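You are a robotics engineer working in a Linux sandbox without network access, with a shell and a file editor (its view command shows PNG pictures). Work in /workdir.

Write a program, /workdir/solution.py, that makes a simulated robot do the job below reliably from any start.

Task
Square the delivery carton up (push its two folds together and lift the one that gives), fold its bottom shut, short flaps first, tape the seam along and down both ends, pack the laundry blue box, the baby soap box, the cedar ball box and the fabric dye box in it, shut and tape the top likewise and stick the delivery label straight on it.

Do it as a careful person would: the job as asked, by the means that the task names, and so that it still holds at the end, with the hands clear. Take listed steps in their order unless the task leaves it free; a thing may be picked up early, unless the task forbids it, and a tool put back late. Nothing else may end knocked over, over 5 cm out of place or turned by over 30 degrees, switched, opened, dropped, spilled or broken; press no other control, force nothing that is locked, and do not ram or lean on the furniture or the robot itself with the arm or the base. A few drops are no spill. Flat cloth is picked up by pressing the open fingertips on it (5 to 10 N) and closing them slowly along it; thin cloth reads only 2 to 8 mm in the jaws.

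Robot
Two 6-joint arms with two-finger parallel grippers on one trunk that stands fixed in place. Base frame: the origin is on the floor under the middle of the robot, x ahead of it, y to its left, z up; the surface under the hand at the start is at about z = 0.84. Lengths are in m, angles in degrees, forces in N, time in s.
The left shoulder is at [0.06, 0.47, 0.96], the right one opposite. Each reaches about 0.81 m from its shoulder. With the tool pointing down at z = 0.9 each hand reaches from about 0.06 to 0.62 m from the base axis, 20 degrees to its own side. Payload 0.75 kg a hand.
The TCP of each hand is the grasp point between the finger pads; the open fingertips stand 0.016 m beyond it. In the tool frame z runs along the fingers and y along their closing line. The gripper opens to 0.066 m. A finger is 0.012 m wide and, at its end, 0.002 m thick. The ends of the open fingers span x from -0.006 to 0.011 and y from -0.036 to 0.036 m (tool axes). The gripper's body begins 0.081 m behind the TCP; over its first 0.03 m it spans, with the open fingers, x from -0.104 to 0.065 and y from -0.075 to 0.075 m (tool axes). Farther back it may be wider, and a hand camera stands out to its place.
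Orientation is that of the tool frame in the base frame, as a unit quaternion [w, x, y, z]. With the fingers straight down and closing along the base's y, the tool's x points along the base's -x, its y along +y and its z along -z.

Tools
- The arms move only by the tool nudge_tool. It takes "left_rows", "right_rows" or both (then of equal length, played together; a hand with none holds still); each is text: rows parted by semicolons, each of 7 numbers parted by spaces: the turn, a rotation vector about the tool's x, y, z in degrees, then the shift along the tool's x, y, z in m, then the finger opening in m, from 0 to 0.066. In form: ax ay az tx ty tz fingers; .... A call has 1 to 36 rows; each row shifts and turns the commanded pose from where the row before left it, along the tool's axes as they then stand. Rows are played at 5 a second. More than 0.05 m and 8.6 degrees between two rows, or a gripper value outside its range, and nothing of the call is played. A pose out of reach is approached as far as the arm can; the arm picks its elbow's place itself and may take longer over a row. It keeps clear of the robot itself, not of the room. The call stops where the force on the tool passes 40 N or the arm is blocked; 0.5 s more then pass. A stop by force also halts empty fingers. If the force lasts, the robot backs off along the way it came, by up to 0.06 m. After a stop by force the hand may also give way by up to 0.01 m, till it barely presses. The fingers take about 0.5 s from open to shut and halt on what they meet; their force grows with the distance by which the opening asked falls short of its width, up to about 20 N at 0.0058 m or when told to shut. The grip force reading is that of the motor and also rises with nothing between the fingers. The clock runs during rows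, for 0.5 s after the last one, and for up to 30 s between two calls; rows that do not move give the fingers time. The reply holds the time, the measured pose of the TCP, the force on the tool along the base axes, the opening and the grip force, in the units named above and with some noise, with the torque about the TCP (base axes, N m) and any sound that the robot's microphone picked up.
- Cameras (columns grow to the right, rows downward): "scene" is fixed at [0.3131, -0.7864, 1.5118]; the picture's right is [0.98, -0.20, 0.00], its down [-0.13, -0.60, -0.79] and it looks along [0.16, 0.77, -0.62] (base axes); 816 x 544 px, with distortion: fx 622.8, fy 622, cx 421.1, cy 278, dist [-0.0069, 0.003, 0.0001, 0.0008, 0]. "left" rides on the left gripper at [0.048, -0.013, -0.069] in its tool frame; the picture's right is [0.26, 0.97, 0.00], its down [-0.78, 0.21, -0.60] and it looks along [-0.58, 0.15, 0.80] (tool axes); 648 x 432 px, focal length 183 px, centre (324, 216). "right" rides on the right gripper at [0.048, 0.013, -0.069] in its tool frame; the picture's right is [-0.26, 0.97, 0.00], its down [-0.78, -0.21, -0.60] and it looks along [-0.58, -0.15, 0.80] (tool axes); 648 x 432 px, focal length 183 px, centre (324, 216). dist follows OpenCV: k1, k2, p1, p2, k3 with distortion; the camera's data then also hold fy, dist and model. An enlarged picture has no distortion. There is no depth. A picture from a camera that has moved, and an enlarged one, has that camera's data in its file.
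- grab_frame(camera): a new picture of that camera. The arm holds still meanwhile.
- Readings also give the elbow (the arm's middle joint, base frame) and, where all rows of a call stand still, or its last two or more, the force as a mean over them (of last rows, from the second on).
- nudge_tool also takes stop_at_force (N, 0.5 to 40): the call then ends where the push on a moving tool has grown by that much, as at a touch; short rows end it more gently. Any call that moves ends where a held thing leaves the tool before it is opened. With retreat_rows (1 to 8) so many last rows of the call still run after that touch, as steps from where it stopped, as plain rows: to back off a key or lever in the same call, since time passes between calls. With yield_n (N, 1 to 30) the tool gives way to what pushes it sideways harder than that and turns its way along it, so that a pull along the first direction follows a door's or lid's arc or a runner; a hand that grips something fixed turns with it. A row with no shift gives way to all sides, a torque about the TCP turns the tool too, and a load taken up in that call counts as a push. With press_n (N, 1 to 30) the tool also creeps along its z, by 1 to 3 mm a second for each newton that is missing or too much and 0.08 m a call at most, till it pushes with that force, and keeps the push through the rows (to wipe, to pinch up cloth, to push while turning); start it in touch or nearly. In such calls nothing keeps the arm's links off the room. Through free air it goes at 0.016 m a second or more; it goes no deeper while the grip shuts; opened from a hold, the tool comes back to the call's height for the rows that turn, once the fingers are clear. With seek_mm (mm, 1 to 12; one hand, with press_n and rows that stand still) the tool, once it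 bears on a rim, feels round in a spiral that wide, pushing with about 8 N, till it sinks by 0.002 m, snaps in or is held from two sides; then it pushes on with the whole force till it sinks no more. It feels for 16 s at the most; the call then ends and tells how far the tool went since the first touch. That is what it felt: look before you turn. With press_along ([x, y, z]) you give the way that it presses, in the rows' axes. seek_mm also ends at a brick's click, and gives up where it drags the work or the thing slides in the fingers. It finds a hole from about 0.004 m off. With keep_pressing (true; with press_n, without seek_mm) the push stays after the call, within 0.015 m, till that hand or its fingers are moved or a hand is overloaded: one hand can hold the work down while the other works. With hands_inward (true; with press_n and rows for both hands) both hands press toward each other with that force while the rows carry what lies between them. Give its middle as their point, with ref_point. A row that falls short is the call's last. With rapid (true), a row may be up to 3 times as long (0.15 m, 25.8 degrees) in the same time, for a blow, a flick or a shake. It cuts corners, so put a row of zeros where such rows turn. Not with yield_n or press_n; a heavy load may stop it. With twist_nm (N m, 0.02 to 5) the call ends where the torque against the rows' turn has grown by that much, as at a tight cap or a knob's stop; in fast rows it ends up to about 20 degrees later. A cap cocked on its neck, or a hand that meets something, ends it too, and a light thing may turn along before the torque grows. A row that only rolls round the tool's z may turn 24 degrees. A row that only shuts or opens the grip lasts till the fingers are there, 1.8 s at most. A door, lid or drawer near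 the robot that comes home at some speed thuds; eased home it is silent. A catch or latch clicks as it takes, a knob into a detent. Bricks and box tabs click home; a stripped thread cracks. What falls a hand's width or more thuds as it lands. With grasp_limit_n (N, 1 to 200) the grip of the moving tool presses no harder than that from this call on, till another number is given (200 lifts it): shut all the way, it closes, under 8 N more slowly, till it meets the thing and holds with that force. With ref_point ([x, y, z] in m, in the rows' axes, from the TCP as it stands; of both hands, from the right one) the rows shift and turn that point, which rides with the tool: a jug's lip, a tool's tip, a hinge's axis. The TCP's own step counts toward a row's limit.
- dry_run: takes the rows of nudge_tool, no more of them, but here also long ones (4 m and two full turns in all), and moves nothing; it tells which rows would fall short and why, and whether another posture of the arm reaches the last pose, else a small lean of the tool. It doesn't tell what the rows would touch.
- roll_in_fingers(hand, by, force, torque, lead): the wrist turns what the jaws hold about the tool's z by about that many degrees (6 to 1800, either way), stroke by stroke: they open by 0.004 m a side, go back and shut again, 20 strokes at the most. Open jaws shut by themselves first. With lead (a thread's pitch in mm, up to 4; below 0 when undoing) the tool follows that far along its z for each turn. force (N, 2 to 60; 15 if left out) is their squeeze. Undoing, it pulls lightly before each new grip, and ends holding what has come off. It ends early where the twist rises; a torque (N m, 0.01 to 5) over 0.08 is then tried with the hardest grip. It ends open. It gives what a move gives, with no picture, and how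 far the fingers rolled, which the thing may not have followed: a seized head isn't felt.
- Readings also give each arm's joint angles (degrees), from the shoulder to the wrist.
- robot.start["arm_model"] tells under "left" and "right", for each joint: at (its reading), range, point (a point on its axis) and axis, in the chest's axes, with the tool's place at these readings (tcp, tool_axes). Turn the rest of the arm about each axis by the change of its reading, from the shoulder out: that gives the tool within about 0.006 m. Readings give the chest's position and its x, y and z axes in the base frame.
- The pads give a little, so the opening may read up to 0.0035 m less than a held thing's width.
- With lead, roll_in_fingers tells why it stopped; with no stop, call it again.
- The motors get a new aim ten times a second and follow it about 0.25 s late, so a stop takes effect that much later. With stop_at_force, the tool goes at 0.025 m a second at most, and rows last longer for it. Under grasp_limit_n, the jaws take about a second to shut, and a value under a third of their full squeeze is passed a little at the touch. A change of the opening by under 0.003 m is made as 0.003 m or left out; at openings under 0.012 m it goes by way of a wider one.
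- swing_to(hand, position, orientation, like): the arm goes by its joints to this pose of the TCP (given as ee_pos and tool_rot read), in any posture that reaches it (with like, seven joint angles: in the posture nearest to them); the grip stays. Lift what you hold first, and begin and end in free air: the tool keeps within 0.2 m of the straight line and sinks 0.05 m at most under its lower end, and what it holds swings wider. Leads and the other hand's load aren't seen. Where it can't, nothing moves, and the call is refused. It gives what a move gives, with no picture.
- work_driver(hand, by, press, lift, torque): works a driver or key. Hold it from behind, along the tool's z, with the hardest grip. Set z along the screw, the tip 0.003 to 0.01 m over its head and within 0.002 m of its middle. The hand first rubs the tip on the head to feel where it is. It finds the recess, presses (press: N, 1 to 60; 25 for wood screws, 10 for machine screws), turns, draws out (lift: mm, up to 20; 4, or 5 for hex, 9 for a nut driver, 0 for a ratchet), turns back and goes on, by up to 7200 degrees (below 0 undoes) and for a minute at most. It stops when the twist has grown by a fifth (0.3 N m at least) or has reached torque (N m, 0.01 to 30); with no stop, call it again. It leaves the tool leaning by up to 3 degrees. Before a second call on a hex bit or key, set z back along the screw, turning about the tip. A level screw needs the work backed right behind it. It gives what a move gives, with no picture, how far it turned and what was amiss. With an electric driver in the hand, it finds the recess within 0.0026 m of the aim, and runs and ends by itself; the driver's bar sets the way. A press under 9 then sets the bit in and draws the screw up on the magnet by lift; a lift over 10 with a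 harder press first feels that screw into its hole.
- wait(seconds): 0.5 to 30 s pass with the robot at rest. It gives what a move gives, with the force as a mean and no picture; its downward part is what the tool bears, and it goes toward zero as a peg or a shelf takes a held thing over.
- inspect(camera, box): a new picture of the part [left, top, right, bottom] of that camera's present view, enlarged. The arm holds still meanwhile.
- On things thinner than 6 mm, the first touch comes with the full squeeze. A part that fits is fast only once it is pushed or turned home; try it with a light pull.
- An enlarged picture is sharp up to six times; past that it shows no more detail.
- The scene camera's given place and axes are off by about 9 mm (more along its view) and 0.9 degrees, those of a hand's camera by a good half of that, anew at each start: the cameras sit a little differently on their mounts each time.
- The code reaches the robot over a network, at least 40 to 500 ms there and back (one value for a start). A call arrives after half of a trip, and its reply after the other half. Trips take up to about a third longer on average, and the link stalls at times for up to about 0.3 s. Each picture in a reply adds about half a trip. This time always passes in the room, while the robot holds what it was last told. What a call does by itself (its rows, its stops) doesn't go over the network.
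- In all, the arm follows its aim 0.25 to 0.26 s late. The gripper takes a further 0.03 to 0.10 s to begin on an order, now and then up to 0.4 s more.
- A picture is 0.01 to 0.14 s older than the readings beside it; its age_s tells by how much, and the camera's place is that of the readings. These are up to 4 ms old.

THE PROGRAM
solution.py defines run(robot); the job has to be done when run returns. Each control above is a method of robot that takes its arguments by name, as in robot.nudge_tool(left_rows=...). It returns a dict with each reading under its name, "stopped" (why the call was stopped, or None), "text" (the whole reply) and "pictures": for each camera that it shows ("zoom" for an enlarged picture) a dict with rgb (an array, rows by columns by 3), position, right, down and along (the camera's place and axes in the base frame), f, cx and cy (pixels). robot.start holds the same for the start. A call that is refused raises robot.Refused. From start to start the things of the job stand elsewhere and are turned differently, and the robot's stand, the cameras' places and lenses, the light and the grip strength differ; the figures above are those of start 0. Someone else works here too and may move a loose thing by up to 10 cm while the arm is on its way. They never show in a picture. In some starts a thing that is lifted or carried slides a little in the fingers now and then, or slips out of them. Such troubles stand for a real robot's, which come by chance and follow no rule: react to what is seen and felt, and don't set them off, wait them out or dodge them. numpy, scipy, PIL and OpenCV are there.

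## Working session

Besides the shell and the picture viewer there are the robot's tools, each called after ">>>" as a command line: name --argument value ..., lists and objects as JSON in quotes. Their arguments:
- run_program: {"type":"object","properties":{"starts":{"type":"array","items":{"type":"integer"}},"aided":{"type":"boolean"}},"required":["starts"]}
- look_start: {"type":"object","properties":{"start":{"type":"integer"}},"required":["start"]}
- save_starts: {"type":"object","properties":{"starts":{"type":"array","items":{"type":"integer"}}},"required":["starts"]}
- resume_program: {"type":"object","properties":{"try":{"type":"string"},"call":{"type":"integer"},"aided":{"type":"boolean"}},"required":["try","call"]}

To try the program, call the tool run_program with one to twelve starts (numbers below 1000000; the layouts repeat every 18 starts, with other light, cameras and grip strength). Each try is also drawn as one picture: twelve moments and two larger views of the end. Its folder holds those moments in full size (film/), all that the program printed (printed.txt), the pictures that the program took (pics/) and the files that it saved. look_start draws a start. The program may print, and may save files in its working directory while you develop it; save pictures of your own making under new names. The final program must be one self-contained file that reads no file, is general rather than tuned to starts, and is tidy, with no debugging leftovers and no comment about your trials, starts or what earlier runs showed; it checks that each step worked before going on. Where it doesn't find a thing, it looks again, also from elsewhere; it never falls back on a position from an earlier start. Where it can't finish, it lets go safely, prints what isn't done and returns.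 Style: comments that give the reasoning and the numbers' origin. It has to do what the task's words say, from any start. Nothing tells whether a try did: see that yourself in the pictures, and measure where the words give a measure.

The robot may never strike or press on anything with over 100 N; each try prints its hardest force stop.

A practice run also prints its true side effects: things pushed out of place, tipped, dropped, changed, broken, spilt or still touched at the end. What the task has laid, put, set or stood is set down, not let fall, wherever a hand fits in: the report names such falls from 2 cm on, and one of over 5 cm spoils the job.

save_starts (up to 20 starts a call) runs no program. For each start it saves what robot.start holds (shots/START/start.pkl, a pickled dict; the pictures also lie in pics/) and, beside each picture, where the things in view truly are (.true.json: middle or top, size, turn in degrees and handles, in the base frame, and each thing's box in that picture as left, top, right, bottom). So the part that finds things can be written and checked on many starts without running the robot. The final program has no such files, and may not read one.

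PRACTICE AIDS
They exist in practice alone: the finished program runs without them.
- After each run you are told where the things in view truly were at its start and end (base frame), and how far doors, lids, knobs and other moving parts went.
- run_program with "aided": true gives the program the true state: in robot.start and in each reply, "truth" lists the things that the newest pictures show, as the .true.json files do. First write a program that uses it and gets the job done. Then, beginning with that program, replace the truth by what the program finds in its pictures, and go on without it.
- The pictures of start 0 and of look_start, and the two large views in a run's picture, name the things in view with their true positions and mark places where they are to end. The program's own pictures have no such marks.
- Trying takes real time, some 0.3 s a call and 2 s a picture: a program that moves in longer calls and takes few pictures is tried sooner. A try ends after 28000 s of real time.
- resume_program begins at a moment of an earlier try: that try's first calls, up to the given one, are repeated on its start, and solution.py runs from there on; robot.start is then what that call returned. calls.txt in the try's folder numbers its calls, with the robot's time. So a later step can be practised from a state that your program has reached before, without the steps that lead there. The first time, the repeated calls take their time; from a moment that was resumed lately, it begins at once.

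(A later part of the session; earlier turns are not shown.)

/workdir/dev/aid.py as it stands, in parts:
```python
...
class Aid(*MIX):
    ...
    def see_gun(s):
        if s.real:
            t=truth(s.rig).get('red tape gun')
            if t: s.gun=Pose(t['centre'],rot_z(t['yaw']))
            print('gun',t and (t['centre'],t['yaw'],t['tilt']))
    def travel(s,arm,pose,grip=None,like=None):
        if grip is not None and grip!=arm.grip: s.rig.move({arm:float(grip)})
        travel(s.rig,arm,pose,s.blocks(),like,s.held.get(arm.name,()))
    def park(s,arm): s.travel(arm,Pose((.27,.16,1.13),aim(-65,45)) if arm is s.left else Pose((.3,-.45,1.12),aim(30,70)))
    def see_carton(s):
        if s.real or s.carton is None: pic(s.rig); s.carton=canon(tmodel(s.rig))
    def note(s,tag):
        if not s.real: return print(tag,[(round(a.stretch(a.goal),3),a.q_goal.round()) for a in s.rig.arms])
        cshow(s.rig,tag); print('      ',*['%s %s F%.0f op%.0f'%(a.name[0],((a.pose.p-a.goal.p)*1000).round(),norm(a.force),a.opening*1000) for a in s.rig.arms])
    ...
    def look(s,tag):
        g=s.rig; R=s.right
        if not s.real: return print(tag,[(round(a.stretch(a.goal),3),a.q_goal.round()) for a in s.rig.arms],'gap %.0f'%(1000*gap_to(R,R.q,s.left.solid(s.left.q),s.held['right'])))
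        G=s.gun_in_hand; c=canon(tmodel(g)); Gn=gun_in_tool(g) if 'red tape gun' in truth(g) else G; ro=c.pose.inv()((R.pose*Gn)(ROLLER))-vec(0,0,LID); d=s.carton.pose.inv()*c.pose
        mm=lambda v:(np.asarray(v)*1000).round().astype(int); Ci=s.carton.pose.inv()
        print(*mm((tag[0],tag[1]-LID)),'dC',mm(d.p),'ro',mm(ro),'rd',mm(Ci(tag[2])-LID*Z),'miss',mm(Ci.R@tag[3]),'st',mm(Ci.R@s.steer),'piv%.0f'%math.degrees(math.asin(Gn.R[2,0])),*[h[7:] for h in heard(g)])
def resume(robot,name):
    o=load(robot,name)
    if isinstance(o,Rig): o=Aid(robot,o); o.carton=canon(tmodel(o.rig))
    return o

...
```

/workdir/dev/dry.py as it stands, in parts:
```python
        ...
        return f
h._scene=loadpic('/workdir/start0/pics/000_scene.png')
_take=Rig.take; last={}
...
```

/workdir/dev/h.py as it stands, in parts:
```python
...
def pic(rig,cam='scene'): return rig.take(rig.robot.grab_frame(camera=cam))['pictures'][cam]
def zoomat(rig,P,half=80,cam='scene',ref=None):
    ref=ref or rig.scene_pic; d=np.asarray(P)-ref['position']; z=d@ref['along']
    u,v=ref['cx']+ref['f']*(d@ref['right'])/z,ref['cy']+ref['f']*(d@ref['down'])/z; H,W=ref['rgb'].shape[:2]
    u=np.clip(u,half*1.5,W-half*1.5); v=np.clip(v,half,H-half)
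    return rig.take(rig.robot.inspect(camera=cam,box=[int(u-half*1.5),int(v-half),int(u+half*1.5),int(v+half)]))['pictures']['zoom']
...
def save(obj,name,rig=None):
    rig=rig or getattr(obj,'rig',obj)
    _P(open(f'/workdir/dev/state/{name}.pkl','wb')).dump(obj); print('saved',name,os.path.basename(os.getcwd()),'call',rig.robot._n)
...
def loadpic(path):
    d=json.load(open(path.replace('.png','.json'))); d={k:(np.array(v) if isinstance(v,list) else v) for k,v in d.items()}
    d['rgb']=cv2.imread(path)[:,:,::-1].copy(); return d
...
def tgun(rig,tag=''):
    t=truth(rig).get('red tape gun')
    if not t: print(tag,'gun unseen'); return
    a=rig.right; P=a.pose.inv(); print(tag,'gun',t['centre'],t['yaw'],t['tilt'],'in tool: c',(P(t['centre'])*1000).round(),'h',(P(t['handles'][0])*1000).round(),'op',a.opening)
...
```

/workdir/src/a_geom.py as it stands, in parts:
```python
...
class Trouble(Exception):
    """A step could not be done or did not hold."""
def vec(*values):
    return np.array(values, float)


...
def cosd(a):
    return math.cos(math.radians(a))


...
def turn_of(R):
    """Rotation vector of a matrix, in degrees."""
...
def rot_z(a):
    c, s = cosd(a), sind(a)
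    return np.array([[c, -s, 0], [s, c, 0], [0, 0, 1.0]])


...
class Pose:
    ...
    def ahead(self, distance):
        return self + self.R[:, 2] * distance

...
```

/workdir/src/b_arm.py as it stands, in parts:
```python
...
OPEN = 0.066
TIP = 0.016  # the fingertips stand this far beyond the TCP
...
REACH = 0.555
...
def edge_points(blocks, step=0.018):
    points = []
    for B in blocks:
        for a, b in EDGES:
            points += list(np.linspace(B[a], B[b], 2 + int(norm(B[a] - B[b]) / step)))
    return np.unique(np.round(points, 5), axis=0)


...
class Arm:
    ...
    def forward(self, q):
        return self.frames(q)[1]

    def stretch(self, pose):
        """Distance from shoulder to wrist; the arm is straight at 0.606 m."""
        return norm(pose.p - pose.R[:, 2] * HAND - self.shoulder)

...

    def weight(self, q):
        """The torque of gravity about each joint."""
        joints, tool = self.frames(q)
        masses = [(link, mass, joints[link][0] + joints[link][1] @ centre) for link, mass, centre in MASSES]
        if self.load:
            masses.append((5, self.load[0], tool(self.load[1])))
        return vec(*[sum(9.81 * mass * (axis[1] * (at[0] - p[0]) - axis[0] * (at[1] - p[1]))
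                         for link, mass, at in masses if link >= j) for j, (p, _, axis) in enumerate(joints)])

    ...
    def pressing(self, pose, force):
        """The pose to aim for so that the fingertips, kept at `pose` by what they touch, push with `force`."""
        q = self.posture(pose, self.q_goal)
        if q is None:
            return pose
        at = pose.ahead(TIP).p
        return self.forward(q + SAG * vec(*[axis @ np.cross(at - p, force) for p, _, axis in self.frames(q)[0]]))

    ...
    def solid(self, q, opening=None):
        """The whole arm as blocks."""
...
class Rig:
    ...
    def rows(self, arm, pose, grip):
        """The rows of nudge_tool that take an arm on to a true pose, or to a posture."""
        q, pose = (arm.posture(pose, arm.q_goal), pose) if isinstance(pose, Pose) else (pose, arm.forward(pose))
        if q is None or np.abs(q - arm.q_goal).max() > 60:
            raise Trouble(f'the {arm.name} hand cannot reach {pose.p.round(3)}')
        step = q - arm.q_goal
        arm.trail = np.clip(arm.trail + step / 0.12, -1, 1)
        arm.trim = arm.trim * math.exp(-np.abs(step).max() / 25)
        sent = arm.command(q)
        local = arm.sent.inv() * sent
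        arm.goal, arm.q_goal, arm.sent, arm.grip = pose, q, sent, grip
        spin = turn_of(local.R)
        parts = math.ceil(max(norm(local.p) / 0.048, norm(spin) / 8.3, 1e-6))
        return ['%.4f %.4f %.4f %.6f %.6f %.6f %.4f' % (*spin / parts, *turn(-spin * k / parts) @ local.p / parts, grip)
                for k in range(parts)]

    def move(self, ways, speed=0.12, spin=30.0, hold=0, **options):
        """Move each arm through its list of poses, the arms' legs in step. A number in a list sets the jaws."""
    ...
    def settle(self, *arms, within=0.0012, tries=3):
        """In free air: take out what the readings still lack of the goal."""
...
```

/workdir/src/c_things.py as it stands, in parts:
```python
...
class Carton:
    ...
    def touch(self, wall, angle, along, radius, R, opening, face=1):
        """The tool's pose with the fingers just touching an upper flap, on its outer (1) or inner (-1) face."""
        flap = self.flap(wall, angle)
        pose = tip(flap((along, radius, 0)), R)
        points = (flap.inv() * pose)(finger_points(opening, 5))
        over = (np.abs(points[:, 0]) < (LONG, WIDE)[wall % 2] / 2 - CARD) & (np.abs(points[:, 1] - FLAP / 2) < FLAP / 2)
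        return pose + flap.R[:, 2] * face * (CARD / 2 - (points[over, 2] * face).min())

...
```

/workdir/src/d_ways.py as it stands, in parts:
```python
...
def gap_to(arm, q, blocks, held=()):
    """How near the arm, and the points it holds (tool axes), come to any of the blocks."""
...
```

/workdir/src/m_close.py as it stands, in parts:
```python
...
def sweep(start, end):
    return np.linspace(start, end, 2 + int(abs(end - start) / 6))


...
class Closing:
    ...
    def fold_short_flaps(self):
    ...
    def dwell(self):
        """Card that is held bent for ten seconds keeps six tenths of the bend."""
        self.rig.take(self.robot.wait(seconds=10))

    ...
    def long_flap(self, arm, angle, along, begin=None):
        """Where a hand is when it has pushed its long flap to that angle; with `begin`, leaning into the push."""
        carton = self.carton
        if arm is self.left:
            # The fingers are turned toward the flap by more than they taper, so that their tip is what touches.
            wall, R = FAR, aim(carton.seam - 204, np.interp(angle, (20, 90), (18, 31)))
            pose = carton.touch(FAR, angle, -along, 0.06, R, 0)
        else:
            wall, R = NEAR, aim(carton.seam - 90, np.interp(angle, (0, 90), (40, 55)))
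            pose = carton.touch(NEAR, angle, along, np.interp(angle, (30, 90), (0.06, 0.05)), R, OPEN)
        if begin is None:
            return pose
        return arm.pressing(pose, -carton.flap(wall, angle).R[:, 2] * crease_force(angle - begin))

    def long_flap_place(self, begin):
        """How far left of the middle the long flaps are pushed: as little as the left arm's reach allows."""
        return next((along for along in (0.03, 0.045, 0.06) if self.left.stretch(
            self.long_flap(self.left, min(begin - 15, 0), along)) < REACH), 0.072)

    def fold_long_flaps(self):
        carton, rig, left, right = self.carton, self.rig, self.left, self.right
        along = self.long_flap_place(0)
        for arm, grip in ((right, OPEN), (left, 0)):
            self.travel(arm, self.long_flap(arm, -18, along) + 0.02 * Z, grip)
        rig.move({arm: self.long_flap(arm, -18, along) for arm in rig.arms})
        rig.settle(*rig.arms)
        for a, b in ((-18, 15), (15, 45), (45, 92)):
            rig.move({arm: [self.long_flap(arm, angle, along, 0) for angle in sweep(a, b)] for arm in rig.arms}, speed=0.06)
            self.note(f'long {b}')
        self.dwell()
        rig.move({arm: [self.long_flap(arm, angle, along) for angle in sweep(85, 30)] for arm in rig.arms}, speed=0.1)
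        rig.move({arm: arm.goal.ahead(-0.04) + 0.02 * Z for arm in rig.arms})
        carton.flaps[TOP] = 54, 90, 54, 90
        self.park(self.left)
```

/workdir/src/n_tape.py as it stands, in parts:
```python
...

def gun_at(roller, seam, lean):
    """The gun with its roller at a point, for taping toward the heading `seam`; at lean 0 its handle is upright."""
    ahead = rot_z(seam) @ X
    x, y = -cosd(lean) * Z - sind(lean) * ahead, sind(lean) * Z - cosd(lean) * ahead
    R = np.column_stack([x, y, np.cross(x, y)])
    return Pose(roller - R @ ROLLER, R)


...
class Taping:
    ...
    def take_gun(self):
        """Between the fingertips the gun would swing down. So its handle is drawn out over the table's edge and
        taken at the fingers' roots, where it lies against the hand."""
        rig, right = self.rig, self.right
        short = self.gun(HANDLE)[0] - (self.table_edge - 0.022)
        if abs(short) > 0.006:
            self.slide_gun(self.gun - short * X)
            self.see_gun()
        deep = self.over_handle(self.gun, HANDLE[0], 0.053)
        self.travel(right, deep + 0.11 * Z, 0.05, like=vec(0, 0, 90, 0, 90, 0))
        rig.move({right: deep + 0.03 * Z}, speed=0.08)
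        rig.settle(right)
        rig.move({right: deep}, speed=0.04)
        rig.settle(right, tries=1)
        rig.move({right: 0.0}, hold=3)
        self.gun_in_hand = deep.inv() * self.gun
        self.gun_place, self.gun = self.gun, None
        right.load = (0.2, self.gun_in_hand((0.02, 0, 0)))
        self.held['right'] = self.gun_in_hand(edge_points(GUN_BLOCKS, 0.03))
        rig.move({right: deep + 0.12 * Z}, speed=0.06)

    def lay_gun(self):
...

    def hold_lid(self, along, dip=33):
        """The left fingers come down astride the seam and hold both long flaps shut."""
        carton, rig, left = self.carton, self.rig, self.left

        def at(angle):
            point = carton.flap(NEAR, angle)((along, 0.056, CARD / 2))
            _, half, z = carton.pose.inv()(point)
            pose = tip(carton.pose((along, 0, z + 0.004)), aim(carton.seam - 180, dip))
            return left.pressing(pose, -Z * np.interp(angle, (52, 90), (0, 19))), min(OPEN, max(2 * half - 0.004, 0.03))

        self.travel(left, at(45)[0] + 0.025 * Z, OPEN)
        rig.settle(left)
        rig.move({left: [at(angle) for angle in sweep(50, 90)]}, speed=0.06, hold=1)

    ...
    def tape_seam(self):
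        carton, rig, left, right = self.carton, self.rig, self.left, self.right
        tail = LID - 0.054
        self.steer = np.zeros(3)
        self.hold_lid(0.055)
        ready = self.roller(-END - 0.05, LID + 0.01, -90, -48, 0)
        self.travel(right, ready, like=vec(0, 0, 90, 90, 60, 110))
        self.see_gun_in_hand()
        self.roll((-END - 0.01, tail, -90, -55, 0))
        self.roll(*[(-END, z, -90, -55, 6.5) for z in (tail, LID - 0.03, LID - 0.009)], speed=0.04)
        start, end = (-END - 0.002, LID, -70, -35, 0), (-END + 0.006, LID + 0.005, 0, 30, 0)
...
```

```bash
cd /workdir && python3 - <<'E'
p='/workdir/src/m_close.py'; s=open(p).read()
s+='''
    def fold_long_flaps_over_goods(self):
        """Over the goods the short flaps cannot be bent far enough to stay shut, and standing up they would jam the
        long ones. So the right jaws spread between their edges and hold them, and the carton, while the left hand
        folds the far flap over them. Then the left hand holds that one down while the right folds the near one."""
        carton, rig, left, right = self.carton, self.rig, self.left, self.right
        far, short, near = carton.flaps[TOP, FAR], carton.flaps[TOP, [LEFT, RIGHT]].mean(), carton.flaps[TOP, NEAR]
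        along = self.long_flap_place(far)

        def wedge(angle, depth):
            return tip(carton.pose((0, 0.028, HINGE[1] + FLAP * cosd(angle) - depth)), aim(carton.seam - 90, 85))

        self.travel(right, wedge(short, -0.03), 0.03)
        rig.settle(right)
        rig.move({right: [wedge(short, 0.016), OPEN]}, speed=0.06, hold=1)
        self.note('in')
        rig.move({right: right.pressing(wedge(93, 0.016), -7 * Z)}, speed=0.04)
        self.note('wedge')
        carton.flaps[TOP, [LEFT, RIGHT]] = 90
        self.travel(left, self.long_flap(left, far - 16, along) + 0.01 * Z, 0)
        rig.settle(left)
        for a, b in ((far - 16, -20), (-20, 10), (10, 45), (45, 90)):
            rig.move({left: [self.long_flap(left, angle, along, far) for angle in sweep(a, b)]}, speed=0.06)
            self.note(f'far {b}')
        rig.move({left: left.pressing(self.long_flap(left, 90, along), -21 * Z)}, speed=0.04)
        carton.flaps[TOP, FAR] = 90
        rig.move({right: [0.03, wedge(90, -0.09)]}, speed=0.08)
        self.note('out')
        self.travel(right, self.long_flap(right, near - 16, along - 0.03), OPEN)
        rig.settle(right)
        for a, b in ((near - 16, -20), (-20, 10), (10, 45), (45, 92)):
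            rig.move({right: [self.long_flap(right, angle, along - 0.03, near) for angle in sweep(a, b)]}, speed=0.06)
            self.note(f'near {b}')
        self.release_long_flaps({left: along, right: along - 0.03})
'''
s=s.replace('''            self.note(f'long {b}')
        self.dwell()
        rig.move({arm: [self.long_flap(arm, angle, along) for angle in sweep(85, 30)] for arm in rig.arms}, speed=0.1)
''','''            self.note(f'long {b}')
        self.release_long_flaps({left: along, right: along})

    def release_long_flaps(self, along):
        carton, rig = self.carton, self.rig
        self.dwell()
        rig.move({arm: [self.long_flap(arm, angle, along[arm]) for angle in sweep(85, 30)] for arm in rig.arms}, speed=0.1)
''')
s=s.replace("aim(carton.seam - 90, np.interp(angle, (0, 90), (40, 55)))","aim(carton.seam - 90, np.interp(angle, (-50, 0, 90), (22, 40, 55)))")
s=s.replace("carton.touch(FAR, angle, -along, 0.06, R, 0)","carton.touch(FAR, angle, -along, np.interp(angle, (50, 90), (0.06, 0.064)), R, 0)")
open(p,'w').write(s)
E
cat > solution.py <<'E'
import sys; sys.path.insert(0,'/workdir/dev')
from aid import *
def run(robot):
    j=resume(robot,'packed'); g=j.rig; L,R=g.arms
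    j.fold_short_flaps(); j.see_carton(); j.note('shorts'); save(j,'tshorts')
    j.fold_long_flaps_over_goods(); j.park(R); j.see_carton(); j.note('longs'); save(j,'tcreased')
E
python3 dev/dry.py -v 2>&1 | cut -c1-200 | tail -32
```

```text
NEAR run:5 fold_short_flaps:35 arms 60 room 60 carton -2 stretch 523
NEAR run:5 fold_short_flaps:38 arms 60 room 60 carton 1 stretch 495
NEAR run:6 fold_long_flaps_over_goods:122 arms 31 room 6 carton 3 stretch 468
NEAR run:6 fold_long_flaps_over_goods:122 arms 21 room 60 carton 3 stretch 467
NEAR run:6 fold_long_flaps_over_goods:122 arms 22 room 60 carton -2 stretch 466
NEAR run:6 fold_long_flaps_over_goods:122 arms 15 room 60 carton -2 stretch 476
NEAR run:6 fold_long_flaps_over_goods:124 arms 15 room 56 carton -1 stretch 475
NEAR run:6 fold_long_flaps_over_goods:131 arms 31 room 60 carton -1 stretch 348
NEAR fold_long_flaps_over_goods:133 release_long_flaps:96 arms 28 room 60 carton -1 stretch 476
short [(0.458, array([ -68.,   26.,   93., -132.,  -15.,  125.])), (0.476, array([  20.,   27.,   88.,   45.,   85., -118.]))]
shorts [(0.391, array([-50., -23., 111., -14.,  49.,  19.])), (0.517, array([  10.,   30.,   74.,   60.,  107., -114.]))]
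in [(0.391, array([-50., -23., 111., -14.,  49.,  19.])), (0.459, array([49., 11., 93., -1., 71., 14.]))]
wedge [(0.391, array([-50., -23., 111., -14.,  49.,  19.])), (0.444, array([49., 14., 97., -1., 65., 14.]))]
far -20 [(0.467, array([-45.,  27.,  90., -99.,  34., 113.])), (0.444, array([49., 14., 97., -1., 65., 14.]))]
far 10 [(0.462, array([ -49.,   26.,   92., -102.,   29.,  113.])), (0.444, array([49., 14., 97., -1., 65., 14.]))]
far 45 [(0.466, array([-53.,  26.,  91., -92.,  24., 103.])), (0.444, array([49., 14., 97., -1., 65., 14.]))]
far 90 [(0.476, array([-56.,  30.,  88., -70.,  20.,  81.])), (0.444, array([49., 14., 97., -1., 65., 14.]))]
out [(0.473, array([-56.,  32.,  88., -70.,  20.,  81.])), (0.498, array([49., 10., 81., -1., 85., 13.]))]
near -20 [(0.473, array([-56.,  32.,  88., -70.,  20.,  81.])), (0.243, array([ 65., -26., 144., 108., -26., -93.]))]
near 10 [(0.473, array([-56.,  32.,  88., -70.,  20.,  81.])), (0.298, array([  59.,  -19.,  132.,  140.,  -27., -127.]))]
near 45 [(0.473, array([-56.,  32.,  88., -70.,  20.,  81.])), (0.332, array([  55.,  -10.,  125.,  152.,  -28., -141.]))]
near 92 [(0.473, array([-56.,  32.,  88., -70.,  20.,  81.])), (0.348, array([  53.,   -3.,  121.,  161.,  -30., -149.]))]
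longs [(0.391, array([-50., -23., 111., -14.,  49.,  19.])), (0.392, array([ -4., -33., 111.,  11.,  86., -34.]))]
dry ok
```

>>> resume_program --try "078_start0" --call 338 --aided true

```text
start 0: the program ran to its end; ended at 694 s after 40 calls; force stops 0; side effects: none; picture: runs/079_start0/film.png
truly, at the start (base frame, m): laundry blue box middle [0.439, 0.193, 0.869], turned -89.0 degrees; delivery carton inside top [0.4, -0.115, 0.918], turned -90.0 degrees; baby soap box middle [0.442, 0.083, 0.868], turned -89.0 degrees; cedar ball box middle [0.354, 0.191, 0.87], turned -89.0 degrees; fabric dye box middle [0.357, 0.081, 0.867], turned -89.0 degrees; delivery label middle [0.566, 0.141, 0.926], turned -89.0 degrees; delivery carton left bottom flap middle [0.36, -0.08, 0.848], turned to 0.0 degrees (shut 90.0, open 0.0); goods board middle [0.486, 0.139, 0.845], turned -89.0 degrees; delivery carton front bottom flap middle [0.356, -0.115, 0.842], turned to 0.0 degrees (shut 90.0, open 0.0); delivery carton left wall middle [0.445, -0.08, 0.848], turned to 2.0 degrees (shut 90.0, open 0.0); delivery carton back bottom flap middle [0.356, -0.265, 0.851], turned to 0.0 degrees (shut 90.0, open 0.0); label feeder middle [0.592, 0.142, 0.888], turned -89.0 degrees; delivery carton right bottom flap middle [0.36, -0.3, 0.844], turned to -0.0 degrees (shut 90.0, open 0.0); delivery carton back wall middle [0.445, -0.265, 0.851], turned to 178.0 degrees (shut 90.0, open 0.0); delivery carton left top flap middle [0.53, -0.08, 0.848], turned to 0.0 degrees (shut 90.0, open 0.0); delivery carton front top flap middle [0.534, -0.115, 0.842], turned to 0.0 degrees (shut 90.0, open 0.0)
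truly, at the end (base frame, m): delivery carton middle [0.3, -0.18, 0.892], turned 124.0 degrees; laundry blue box middle [0.37, -0.08, 0.865], turned -57.0 degrees; baby soap box middle [0.414, -0.146, 0.864], turned 128.0 degrees; cedar ball box middle [0.315, -0.121, 0.866], turned -55.0 degrees; fabric dye box middle [0.358, -0.187, 0.863], turned 122.0 degrees; delivery label middle [0.566, 0.142, 0.926], turned -89.0 degrees; red tape gun middle [0.321, -0.512, 0.88], turned 6.0 degrees; delivery carton right top flap middle [0.322, -0.072, 0.94], turned to 88.7 degrees (shut 90.0, open 0.0); delivery carton right wall middle [0.299, -0.041, 0.892], turned to 87.6 degrees (shut 90.0, open 0.0); tape gun board middle [0.463, -0.473, 0.845], turned -86.0 degrees; delivery carton front top flap middle [0.325, -0.163, 0.966], turned to 52.8 degrees (shut 90.0, open 0.0); delivery carton left top flap middle [0.402, -0.196, 0.94], turned to 88.7 degrees (shut 90.0, open 0.0); delivery carton back top flap middle [0.399, -0.105, 0.966], turned to 52.9 degrees (shut 90.0, open 0.0); delivery carton left wall middle [0.425, -0.226, 0.892], turned to 87.6 degrees (shut 90.0, open 0.0); goods board middle [0.486, 0.139, 0.845], turned -89.0 degrees; delivery carton back wall middle [0.424, -0.088, 0.892], turned to 92.4 degrees (shut 90.0, open 0.0)
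truly, parts that move: delivery carton left bottom flap turns from 90 (shut) to 0 (open) degrees: 0 at the start, 0 to 89.9 on the way, 89.7 at the end; delivery carton front bottom flap turns from 90 (shut) to 0 (open) degrees: 0 at the start, 0 to 90.2 on the way, 90 at the end; delivery carton left wall turns from 90 (shut) to 0 (open) degrees: 2 at the start, 2 to 87.6 on the way, 87.6 at the end; delivery carton back bottom flap turns from 90 (shut) to 0 (open) degrees: 0 at the start, 0 to 90.1 on the way, 90 at the end; delivery carton right bottom flap turns from 90 (shut) to 0 (open) degrees: -0 at the start, -0 to 89.9 on the way, 89.7 at the end; delivery carton back wall turns from 90 (shut) to 0 (open) degrees: 178 at the start, 92.4 to 178 on the way, 92.4 at the end; delivery carton left top flap turns from 90 (shut) to 0 (open) degrees: 0 at the start, 0 to 112.6 on the way, 88.7 at the end; delivery carton front top flap turns from 90 (shut) to 0 (open) degrees: 0 at the start, -45.2 to 90.3 on the way, 52.8 at the end
short n=5 C=[ 0.368 -0.131  0.892] s=123.8 tilt=0 sh=88 up=[-50 109 -45 112.] dn=[90 90 90 90.]
       l [ 1. -1.  7.] F7 op66 r [-0.  1.  4.] F8 op66
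shorts n=10 C=[ 0.368 -0.131  0.892] s=123.8 tilt=0 sh=88 up=[-50  67 -45  70.] dn=[90 90 90 90.]
       l [ 1.  0. -2.] F11 op66 r [ 1. -2.  4.] F5 op66
saved tshorts 079_start0 call 10
in n=14 C=[ 0.367 -0.13   0.892] s=123.3 tilt=0 sh=88 up=[-50  68 -45  73.] dn=[90 90 90 90.]
       l [ 0.  2. -3.] F6 op66 r [2. 0. 1.] F8 op65
wedge n=15 C=[ 0.364 -0.132  0.894] s=123.9 tilt=0 sh=88 up=[-50 100 -45 105.] dn=[90 90 90 90.]
       l [ 0.  2. -3.] F7 op66 r [-0.  0. -1.] F2 op58
far -20 n=19 C=[ 0.363 -0.133  0.896] s=124.1 tilt=2 sh=88 up=[-19 103 -45 110.] dn=[90 90 90 90.]
       l [ 5.  3. -1.] F17 op0 r [-2. -1. -4.] F2 op61
far 10 n=20 C=[ 0.362 -0.134  0.896] s=124.3 tilt=2 sh=88 up=[  9 103 -45 110.] dn=[90 90 90 90.]
       l [8. 5. 3.] F11 op0 r [-2. -1. -5.] F4 op61
far 45 n=21 C=[ 0.362 -0.134  0.893] s=124.2 tilt=0 sh=88 up=[ 43 102 -45 107.] dn=[90 90 90 90.]
       l [10.  4.  8.] F15 op0 r [-3. -1. -5.] F4 op59
far 90 n=22 C=[ 0.362 -0.134  0.892] s=124.2 tilt=0 sh=88 up=[ 91 102 -45 107.] dn=[90 90 90 90.]
       l [ 1. -2. 18.] F14 op0 r [-3. -1. -6.] F2 op59
out n=24 C=[ 0.362 -0.134  0.892] s=124.2 tilt=0 sh=88 up=[ 90  90 -45  90.] dn=[90 90 90 90.]
       l [ 2. -6. 44.] F24 op0 r [-1.  0. -1.] F9 op30
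near -20 n=31 C=[ 0.362 -0.134  0.892] s=124.2 tilt=0 sh=88 up=[ 90  90 -12  90.] dn=[90 90 90 90.]
       l [ 2. -6. 44.] F22 op0 r [-1. -1. -1.] F12 op66
near 10 n=32 C=[ 0.362 -0.134  0.892] s=124.2 tilt=0 sh=88 up=[90 90 18 90.] dn=[90 90 90 90.]
       l [ 2. -6. 44.] F22 op0 r [-2.  0. -1.] F12 op66
near 45 n=33 C=[ 0.362 -0.134  0.892] s=124.2 tilt=0 sh=88 up=[90 90 54 90.] dn=[90 90 90 90.]
       l [ 2. -6. 44.] F23 op0 r [-1.  1.  1.] F16 op66
near 92 n=34 C=[ 0.362 -0.134  0.892] s=124.2 tilt=0 sh=88 up=[90 90 90 90.] dn=[90 90 90 90.]
       l [ 2. -6. 44.] F23 op0 r [2. 2. 9.] F13 op66
longs n=41 C=[ 0.362 -0.134  0.892] s=124.2 tilt=0 sh=88 up=[53 89 53 89.] dn=[90 90 90 90.]
       l [-1.  0. -3.] F7 op0 r [ 1. -0. -1.] F5 op66
saved tcreased 079_start0 call 41
```

```bash
cd /workdir
tail -1 runs/079_start0/calls.txt
cat > solution.py <<'E'
import sys; sys.path.insert(0,'/workdir/dev')
from aid import *
def run(robot):
    j=resume(robot,'tcreased'); g=j.rig; L,R=g.arms; C0=j.carton.pose; j.boxes=()
    j.take_gun(); pic(g); tgun(g,'lifted')
    if R.opening>.015: return
    j.tape_seam(); j.note("taped"); 
    j.travel(L,tip(C0((END+.09,-.12,LID+.08)),aim(-100,45,150))); pic(g,'left')
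    j.park(L); j.lay_gun(); pic(g); j.see_gun(); j.park(R); j.see_carton(); save(j,"ttaped")
E
python3 dev/dry.py -v 2>&1 | cut -c1-200 | grep -v "^(" | tail -32; python3 dev/dry.py -v 2>&1 | cut -c1-200 | grep "^(" | sed 's/np.float64//g; s/array//g' | sed 's/^(\([^,]*\), \([^,]*\),.*\[(/\1 \2 [(/' | cut -c1-150 | awk 'NR%2==1'
```

```text
378 693.6 s grab_frame
NEAR tape_seam:151 roll:129 arms 60 room -10 carton 112 stretch 395
NEAR tape_seam:152 roll:129 arms 60 room -8 carton 92 stretch 363
NEAR tape_seam:152 roll:129 arms 60 room -12 carton 91 stretch 356
NEAR tape_seam:152 roll:129 arms 60 room -15 carton 91 stretch 356
NEAR tape_seam:152 roll:129 arms 60 room -7 carton 91 stretch 358
lifted gun [0.321, -0.512, 0.88] 6.0 0 in tool: c [-72.  17.  67.] h [21. -2. 67.] op 0.0
DRY FAIL Trouble('the left hand cannot reach [ 0.326 -0.05   0.943]') [('solution.py', 7), ('n_tape.py', 162), ('b_arm.py', 251), ('dry.py', 37), ('b_arm.py', 274), ('dry.py', 29), ('b_arm.py', 217)]
[array([-67.,  27.,  95.,  62.,  11., -68.]), array([ 51.,  -7., 117.,  41., -26., 130.])]
-0.1235 -0.0017499999999999946 [(0.451, ([-67.,  27.,  95.,  62.,  11., -68.])), (0.367, ([ -3.,  23., 117., 135.,  59., 
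-0.1135 -0.0017499999999999946 [(0.451, ([-67.,  27.,  95.,  62.,  11., -68.])), (0.356, ([ -1.,  23., 119., 139.,  60., 
-0.1135 0.022250000000000006 [(0.451, ([-67.,  27.,  95.,  62.,  11., -68.])), (0.358, ([ -1.,  20., 119., 137.,  57.,  87.]))] ga
-0.1075 0.05725 [(0.451, ([-67.,  27.,  95.,  62.,  11., -68.])), (0.364, ([ 49.,  -7., 117.,  38., -25., 113.]))] gap 60
-0.10550000000000001 0.052250000000000005 [(0.451, ([-67.,  27.,  95.,  62.,  11., -68.])), (0.357, ([ 49.,  -7., 119.,  
-0.03 0.052250000000000005 [(0.451, ([-67.,  27.,  95.,  62.,  11., -68.])), (0.364, ([ 51.,  -7., 117.,  41., -26., 130.
```

```bash
cd /workdir && python3 - <<'E'
p='/workdir/src/b_arm.py'; s=open(p).read()
s=s.replace('''    def weight(self, q):''','''    def with_roll(self, pose, q):
        """The posture near q that keeps q's forearm roll, has the fingertips where `pose` has them, and its axes
        as nearly as that allows."""
        def miss(change):
            at = self.forward(q + np.insert(change, 3, 0))
            return np.r_[(at.ahead(TIP).p - pose.ahead(TIP).p) * 3000, turn_of(at.R @ pose.R.T)]

        return q + np.insert(least_squares(miss, np.zeros(5)).x, 3, 0)

    def weight(self, q):''')
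s=s.replace('''        if q is None or np.abs(q - arm.q_goal).max() > 60:
            raise Trouble(f'the {arm.name} hand cannot reach {pose.p.round(3)}')
        step = q - arm.q_goal
''','''        if q is None or (np.abs(q - arm.q_goal).max() > 60 and abs(q[4]) > 22):
            raise Trouble(f'the {arm.name} hand cannot reach {pose.p.round(3)}')
        step = q - arm.q_goal
        if abs(step[3]) > 20:  # with the wrist nearly straight, the forearm has to roll far; it does so in stages
            first = self.rows(arm, arm.with_roll(pose, arm.q_goal + step * 18 / abs(step[3])), grip)
            return first + self.rows(arm, pose, grip)
''')
open(p,'w').write(s)
p='/workdir/src/n_tape.py'; s=open(p).read()
s=s.replace("def hold_lid(self, along, dip=33):","def hold_lid(self, along):")
s=s.replace("        def at(angle):\n            point","        def at(angle, dip):\n            point")
s=s.replace("""        self.travel(left, at(45)[0] + 0.025 * Z, OPEN)
        rig.settle(left)
        rig.move({left: [at(angle) for angle in sweep(50, 90)]}, speed=0.06, hold=1)""","""        dip = next((dip for dip in range(50, 30, -4) if left.stretch(at(45, dip)[0] + 0.025 * Z) < REACH), 30)
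        self.travel(left, at(45, dip)[0] + 0.025 * Z, OPEN)
        rig.settle(left)
        rig.move({left: [at(angle, dip) for angle in sweep(50, 90)]}, speed=0.06, hold=1)""")
s=s.replace("self.gun_in_hand(edge_points(GUN_BLOCKS, 0.03))","self.gun_in_hand(GUN_POINTS)")
s=s.replace("def gun_at(roller","GUN_POINTS = np.concatenate([edge_points(GUN_BLOCKS[::2], 0.03), [ROLL + rot_z(a) @ vec(ROLL_RADIUS, 0, w)\n                                                                  for a in range(0, 360, 20) for w in (-0.026, 0.026)]])\n\n\ndef gun_at(roller")
open(p,'w').write(s)
p='/workdir/dev/aid.py'; s=open(p).read()
s=s.replace("return print(tag,[(round(a.stretch(a.goal),3),a.q_goal.round()) for a in s.rig.arms],'gap %.0f'%(1000*gap_to(R,R.q,s.left.solid(s.left.q),s.held['right'])))","return print('%.3f %.3f'%tag[:2],s.qs(),'gap %.0f'%(1000*gap_to(R,R.q,s.left.solid(s.left.q),s.held['right'])))")
s=s.replace("return print(tag,[(round(a.stretch(a.goal),3),a.q_goal.round()) for a in s.rig.arms])","return print(tag,s.qs())")
s=s.replace("    def note(s,tag):","    def qs(s): return ' | '.join('%.0f '%(1000*a.stretch(a.goal))+' '.join('%.0f'%v for v in a.q_goal[3:]) for a in s.rig.arms)\n    def note(s,tag):")
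open(p,'w').write(s)
E
python3 dev/dry.py -v 2>&1 | cut -c1-200 | tail -52
```

```text
NEAR tape_seam:157 roll:134 arms 60 room 8 carton 91 stretch 356
NEAR tape_seam:157 roll:134 arms 60 room 5 carton 91 stretch 356
NEAR run:9 lay_gun:71 arms 60 room -1 carton 209 stretch 220
lifted gun [0.321, -0.512, 0.88] 6.0 0 in tool: c [-72.  17.  67.] h [21. -2. 67.] op 0.0
-0.123 -0.002 505 12 36 -18 | 367 135 59 83 gap 60
-0.114 -0.002 505 12 36 -18 | 357 138 59 86 gap 60
-0.114 -0.002 505 12 36 -18 | 356 139 60 85 gap 60
-0.114 -0.002 505 12 36 -18 | 356 139 60 84 gap 60
-0.114 0.022 505 12 36 -18 | 358 137 57 87 gap 60
-0.114 0.043 505 12 36 -18 | 360 135 55 90 gap 60
-0.107 0.057 505 12 36 -18 | 364 38 -25 113 gap 38
-0.106 0.052 505 12 36 -18 | 358 37 -27 119 gap 27
-0.106 0.052 505 12 36 -18 | 357 35 -27 120 gap 31
-0.070 0.052 505 12 36 -18 | 363 38 -25 125 gap 34
-0.030 0.052 505 12 36 -18 | 364 41 -26 130 gap 29
0.015 0.052 503 -63 54 95 | 386 57 -34 111 gap 48
0.060 0.052 503 -63 54 95 | 415 66 -42 98 gap 21
0.101 0.052 503 -63 54 95 | 447 72 -47 88 gap 22
0.114 0.057 503 -63 54 95 | 489 75 -53 62 gap 28
0.118 0.055 503 -63 54 95 | 510 71 -57 44 gap 31
0.120 0.044 503 -63 54 95 | 507 67 -58 42 gap 34
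0.114 0.040 503 -63 54 95 | 495 65 -58 42 gap 29
0.114 0.040 503 -63 54 95 | 490 64 -58 44 gap 25
0.114 0.022 503 -63 54 95 | 490 63 -59 46 gap 26
0.114 -0.002 503 -63 54 95 | 491 61 -61 49 gap 26
0.000 0.000 503 -63 54 95 | 529 75 -68 37 gap 60
taped 463 -64 57 97 | 529 75 -68 37
dry ok
```

```bash
cd /workdir && sed -i 's/tail = LID - 0.054/tail = LID - 0.051/' src/n_tape.py && python3 dev/dry.py 2>&1 | tail -1
```

```text
dry ok
```

>>> resume_program --try "079_start0" --call 378 --aided true

```text
start 0: the program crashed; ended at 786 s after 56 calls; force stops 1, the hardest at 40 N; side effects: pc gun is still touched; picture: runs/080_start0/film.png
truly, at the start (base frame, m): laundry blue box middle [0.439, 0.193, 0.869], turned -89.0 degrees; delivery carton inside top [0.4, -0.115, 0.918], turned -90.0 degrees; baby soap box middle [0.442, 0.083, 0.868], turned -89.0 degrees; cedar ball box middle [0.354, 0.191, 0.87], turned -89.0 degrees; fabric dye box middle [0.357, 0.081, 0.867], turned -89.0 degrees; delivery label middle [0.566, 0.141, 0.926], turned -89.0 degrees; delivery carton left bottom flap middle [0.36, -0.08, 0.848], turned to 0.0 degrees (shut 90.0, open 0.0); goods board middle [0.486, 0.139, 0.845], turned -89.0 degrees; delivery carton front bottom flap middle [0.356, -0.115, 0.842], turned to 0.0 degrees (shut 90.0, open 0.0); delivery carton left wall middle [0.445, -0.08, 0.848], turned to 2.0 degrees (shut 90.0, open 0.0); delivery carton back bottom flap middle [0.356, -0.265, 0.851], turned to 0.0 degrees (shut 90.0, open 0.0); label feeder middle [0.592, 0.142, 0.888], turned -89.0 degrees; delivery carton right bottom flap middle [0.36, -0.3, 0.844], turned to -0.0 degrees (shut 90.0, open 0.0); delivery carton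 back wall middle [0.445, -0.265, 0.851], turned to 178.0 degrees (shut 90.0, open 0.0); delivery carton left top flap middle [0.53, -0.08, 0.848], turned to 0.0 degrees (shut 90.0, open 0.0); delivery carton front top flap middle [0.534, -0.115, 0.842], turned to 0.0 degrees (shut 90.0, open 0.0)
truly, at the end (base frame, m): delivery carton middle [0.299, -0.178, 0.892], turned 124.0 degrees; delivery label middle [0.566, 0.142, 0.926], turned -89.0 degrees; red tape gun middle [0.039, 0.059, 0.937], turned -56.0 degrees; delivery carton right top flap middle [0.321, -0.071, 0.939], turned to 89.9 degrees (shut 90.0, open 0.0); delivery carton right wall middle [0.299, -0.04, 0.892], turned to 87.6 degrees (shut 90.0, open 0.0); delivery carton back top flap middle [0.392, -0.109, 0.943], turned to 90.2 degrees (shut 90.0, open 0.0); goods board middle [0.486, 0.139, 0.845], turned -89.0 degrees; delivery carton front top flap middle [0.331, -0.157, 0.943], turned to 90.2 degrees (shut 90.0, open 0.0); delivery carton back wall middle [0.423, -0.087, 0.892], turned to 92.4 degrees (shut 90.0, open 0.0); label feeder middle [0.592, 0.142, 0.888], turned -89.0 degrees; delivery carton left top flap middle [0.401, -0.195, 0.939], turned to 89.9 degrees (shut 90.0, open 0.0)
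truly, parts that move: delivery carton left bottom flap turns from 90 (shut) to 0 (open) degrees: 0 at the start, 0 to 89.7 on the way, 89.7 at the end; delivery carton front bottom flap turns from 90 (shut) to 0 (open) degrees: 0 at the start, 0 to 0 on the way, 0 at the end; delivery carton left wall turns from 90 (shut) to 0 (open) degrees: 2 at the start, 2 to 87.6 on the way, 87.6 at the end; delivery carton back bottom flap turns from 90 (shut) to 0 (open) degrees: 0 at the start, 0 to 90.1 on the way, 90 at the end; delivery carton right bottom flap turns from 90 (shut) to 0 (open) degrees: -0 at the start, -0 to 89.7 on the way, 89.7 at the end; delivery carton back wall turns from 90 (shut) to 0 (open) degrees: 178 at the start, 92.4 to 178 on the way, 92.4 at the end; delivery carton left top flap turns from 90 (shut) to 0 (open) degrees: 0 at the start, 0 to 112.6 on the way, 89.9 at the end; delivery carton front top flap turns from 90 (shut) to 0 (open) degrees: 0 at the start, -44.9 to 90.3 on the way, 90.2 at the end
v3 rip
15 0 dC [1 0 0] ro [19 -5 12] rd [14 -2 13] miss [2 2 0] st [3 3 0] piv3 rip, rip
60 0 dC [1 0 0] ro [69 -5 12] rd [63 -1 13] miss [-1  1  1] st [2 4 1] piv3 rip
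100 0 dC [1 0 0] ro [108  -4  13] rd [103  -2  14] miss [0 2 1] st [2 5 1] piv2 rip
114 5 dC [1 0 0] ro [124  -1   9] rd [119   1  12] miss [-4 -1  6] st [-3 -1  4] piv2
118 3 dC [1 0 0] ro [132   0   6] rd [128   1  11] miss [-1 -1  1] st [-3 -2  5] piv2
120 -8 dC [1 0 0] ro [135  -3 -16] rd [131  -1 -10] miss [0 1 4] st [-3 -1  8] piv3
120 -8 dC [1 0 0] ro [135  -3 -14] rd [131  -1  -8] miss [0 1 2] st [-3 -1  9] piv3
114 -12 dC [1 0 0] ro [125  23 -12] rd [121   0  -3] miss [-4  0 -4] st [-5 -1  6] piv-4 rip
114 -12 dC [1 0 0] ro [125  26 -15] rd [121  -1  -4] miss [-2  1 -4] st [-6  0  3] piv-5
114 -12 dC [1 0 0] ro [125  27 -16] rd [121  -1  -6] miss [ 0  0 -2] st [-6  0  2] piv-5
114 -30 dC [1 0 0] ro [124  29 -35] rd [121   1 -24] miss [ 0 -1 -1] st [-7  0  1] piv-5
114 -51 dC [1 0 0] ro [124  28 -54] rd [121   1 -44] miss [ 0 -1 -3] st [-7 -1 -1] piv-5
0 -52 dC [1 0 0] ro [209 126 -55] rd [-248 -602 -945] miss [0 0 0] st [-7 -1 -1] piv-6 snap
taped n=53 C=[ 0.361 -0.133  0.892] s=123.9 tilt=0 sh=88 up=[90 90 90 90.] dn=[90 90 90 90.]
       l [1. 0. 1.] F14 op0 r [-0.  0. -4.] F17 op12
Traceback (most recent call last):
  File "solution.py", line 9, in run
    j.park(L); j.lay_gun(); pic(g); j.see_gun(); j.park(R); j.see_carton(); save(j,"ttaped")
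               ~~~~~~~~~^^
  File "/workdir/src/n_tape.py", line 68, in lay_gun
    self.travel(right, deep + 0.1 * Z, like=vec(0, 0, 90, 0, 90, 0))
    ~~~~~~~~~~~^^^^^^^^^^^^^^^^^^^^^^^^^^^^^^^^^^^^^^^^^^^^^^^^^^^^^
  File "/workdir/dev/aid.py", line 34, in travel
    travel(s.rig,arm,pose,s.blocks(),like,s.held.get(arm.name,()))
    ~~~~~~^^^^^^^^^^^^^^^^^^^^^^^^^^^^^^^^^^^^^^^^^^^^^^^^^^^^^^^^
  File "/workdir/src/d_ways.py", line 73, in travel
    rig.swing(arm, q)
    ~~~~~~~~~^^^^^^^^
  File "/workdir/src/b_arm.py", line 220, in swing
    raise Trouble(f'the {arm.name} arm was stopped on its way: {reply["stopped"]}')
a_geom.Trouble: the right arm was stopped on its way: stopped (right hand): the force on the tool passed its limit at 40 N (the readings are from after the stop); the commanded pose is now the measured one
```

```bash
cd /workdir && head -22 runs/080_start0/printed.txt | cut -c1-120; tail -8 runs/080_start0/calls.txt; ls runs/080_start0/film | tail -4; python3 - <<'E'
import cv2,glob,numpy as np
f=sorted(glob.glob('/workdir/runs/080_start0/film/*'))
a=cv2.imread(f[-1]); b=cv2.imread(sorted(glob.glob('/workdir/runs/080_start0/pics/*_left.png'))[-1]); print(a.shape)
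cv2.imwrite('/tmp/m.png',np.hstack([cv2.resize(a,(600,400),interpolation=cv2.INTER_AREA),cv2.resize(b,(600,400),interpolation=cv2.INTER_AREA)]))
E
```

```text
lifted gun [0.319, -0.511, 0.997] 7.0 3 in tool: c [-71.  18. -53.] h [ 21.  -1. -55.] op 0.0116
gun tilt 2.2 [-0.073  0.021 -0.05 ]
-124 -51 dC [0 0 0] ro [-135    0  -55] rd [-136    1  -56] miss [ 0 -1  6] st [ 0 -1  4] piv2
-124 -51 dC [0 0 0] ro [-134    2  -50] rd [-135    2  -53] miss [ 0 -2  4] st [ 0 -2  7] piv2
-124 -51 dC [0 0 0] ro [-135   -1  -50] rd [-135    1  -50] miss [ 0 -1  0] st [ 0 -3  7] piv3
-114 -51 dC [0 0 0] ro [-127   -3  -41] rd [-126   -2  -38] miss [-4  2 -6] st [-3 -1  2] piv2 rip
-114 -51 dC [0 0 0] ro [-127   -1  -42] rd [-125   -2  -38] miss [-1  2 -6] st [-3  0 -2] piv2 rip
-114 -51 dC [0 0 0] ro [-127   -1  -44] rd [-125   -1  -41] miss [ 0  1 -4] st [-4  1 -4] piv2
-114 -51 dC [0 0 0] ro [-127   -2  -47] rd [-125   -1  -44] miss [0 1 0] st [-4  1 -4] piv2
-114 -30 dC [0 0 0] ro [-127    0  -31] rd [-125    1  -28] miss [ 0 -1  5] st [-4  0 -1] piv2 rip
-114 -9 dC [0 0 0] ro [-127    1   -8] rd [-125    1   -5] miss [ 0 -1  3] st [-4  0  1] piv2 rip
-108 5 dC [0 0 0] ro [-100   -3   13] rd [-105    1   14] miss [-3 -1  4] st [-2 -1  3] piv2
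-108 5 dC [0 0 0] ro [-103   -4   15] rd [-109    1   16] miss [ 0 -1  1] st [-2 -2  4] piv3
-106 0 dC [0 0 0] ro [-97  -6  13] rd [-102   -4   13] miss [-1  4 -2] st [-3  1  2] piv2 rip
-106 0 dC [0 0 0] ro [-96  -4  13] rd [-102   -1   14] miss [0 1 0] st [-3  1  2] piv2
-70 0 dC [0 0 0] ro [-67  -4  13] rd [-73   0  13] miss [ 5  0 -2] st [0 1 1] piv3 rip
-30 0 dC [0 0 0] ro [-27  -5  13] rd [-32  -1  12] miss [ 2  1 -1] st [2 2 0] piv3 rip
15 0 dC [1 0 0] ro [19 -5 12] rd [14 -2 13] miss [2 2 0] st [3 3 0] piv3 rip, rip
60 0 dC [1 0 0] ro [69 -5 12] rd [63 -1 13] miss [-1  1  1] st [2 4 1] piv3 rip
100 0 dC [1 0 0] ro [108  -4  13] rd [103  -2  14] miss [0 2 1] st [2 5 1] piv2 rip
114 5 dC [1 0 0] ro [124  -1   9] rd [119   1  12] miss [-4 -1  6] st [-3 -1  4] piv2
118 3 dC [1 0 0] ro [132   0   6] rd [128   1  11] miss [-1 -1  1] st [-3 -2  5] piv2
427 767.7 s nudge_tool
428 769.1 s nudge_tool
429 771.6 s nudge_tool
430 773.4 s nudge_tool
431 777.0 s swing_to
432 777.1 s grab_frame
433 779.9 s swing_to
434 785.5 s swing_to
08_724s.png
09_763s.png
10_763s.png
11_786s.png
(400, 640, 3)
```

View /tmp/m.png

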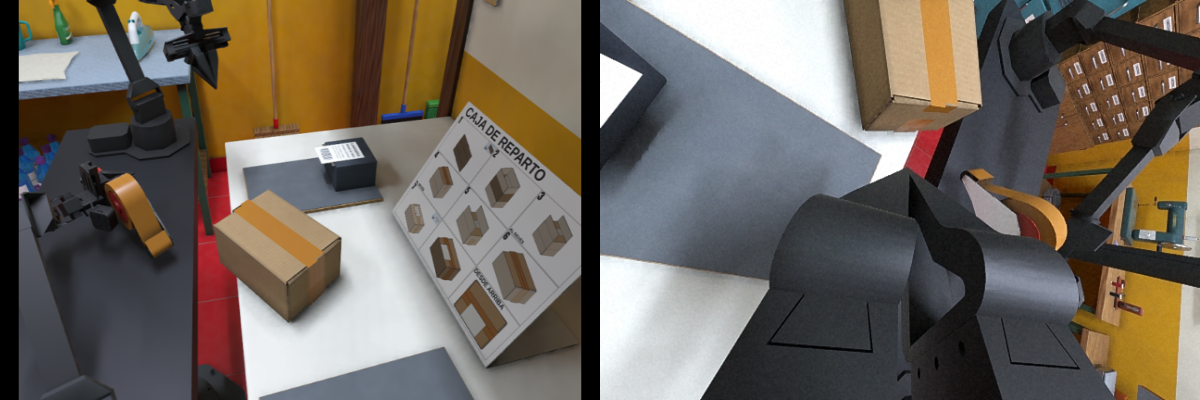

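```bash
cd /workdir && python3 - <<'E'
import sys; sys.path.insert(0,'dev')
from h import *
p=loadpic('start0/pics/000_scene.png'); im=(255*(p['rgb'][:,:,::-1]/255.)**.5).astype(np.uint8).copy()
def pr(P):
    d=vec(*P)-p['position']; z=d@p['along']; return int(p['cx']+p['f']*(d@p['right'])/z),int(p['cy']+p['f']*(d@p['down'])/z)
for x in (-.1,0,.1,.2):
    cv2.line(im,pr((x,-.4,.833)),pr((x,.6,.833)),(0,255,255),1); cv2.putText(im,str(x),pr((x,.3,.833)),0,.4,(0,255,255))
for y in (-.2,0,.2): cv2.line(im,pr((-.2,y,.833)),pr((.2,y,.833)),(255,255,0),1)
cv2.imwrite('/tmp/m.png',im[:,:480])
E
```

```text
(no output)
```

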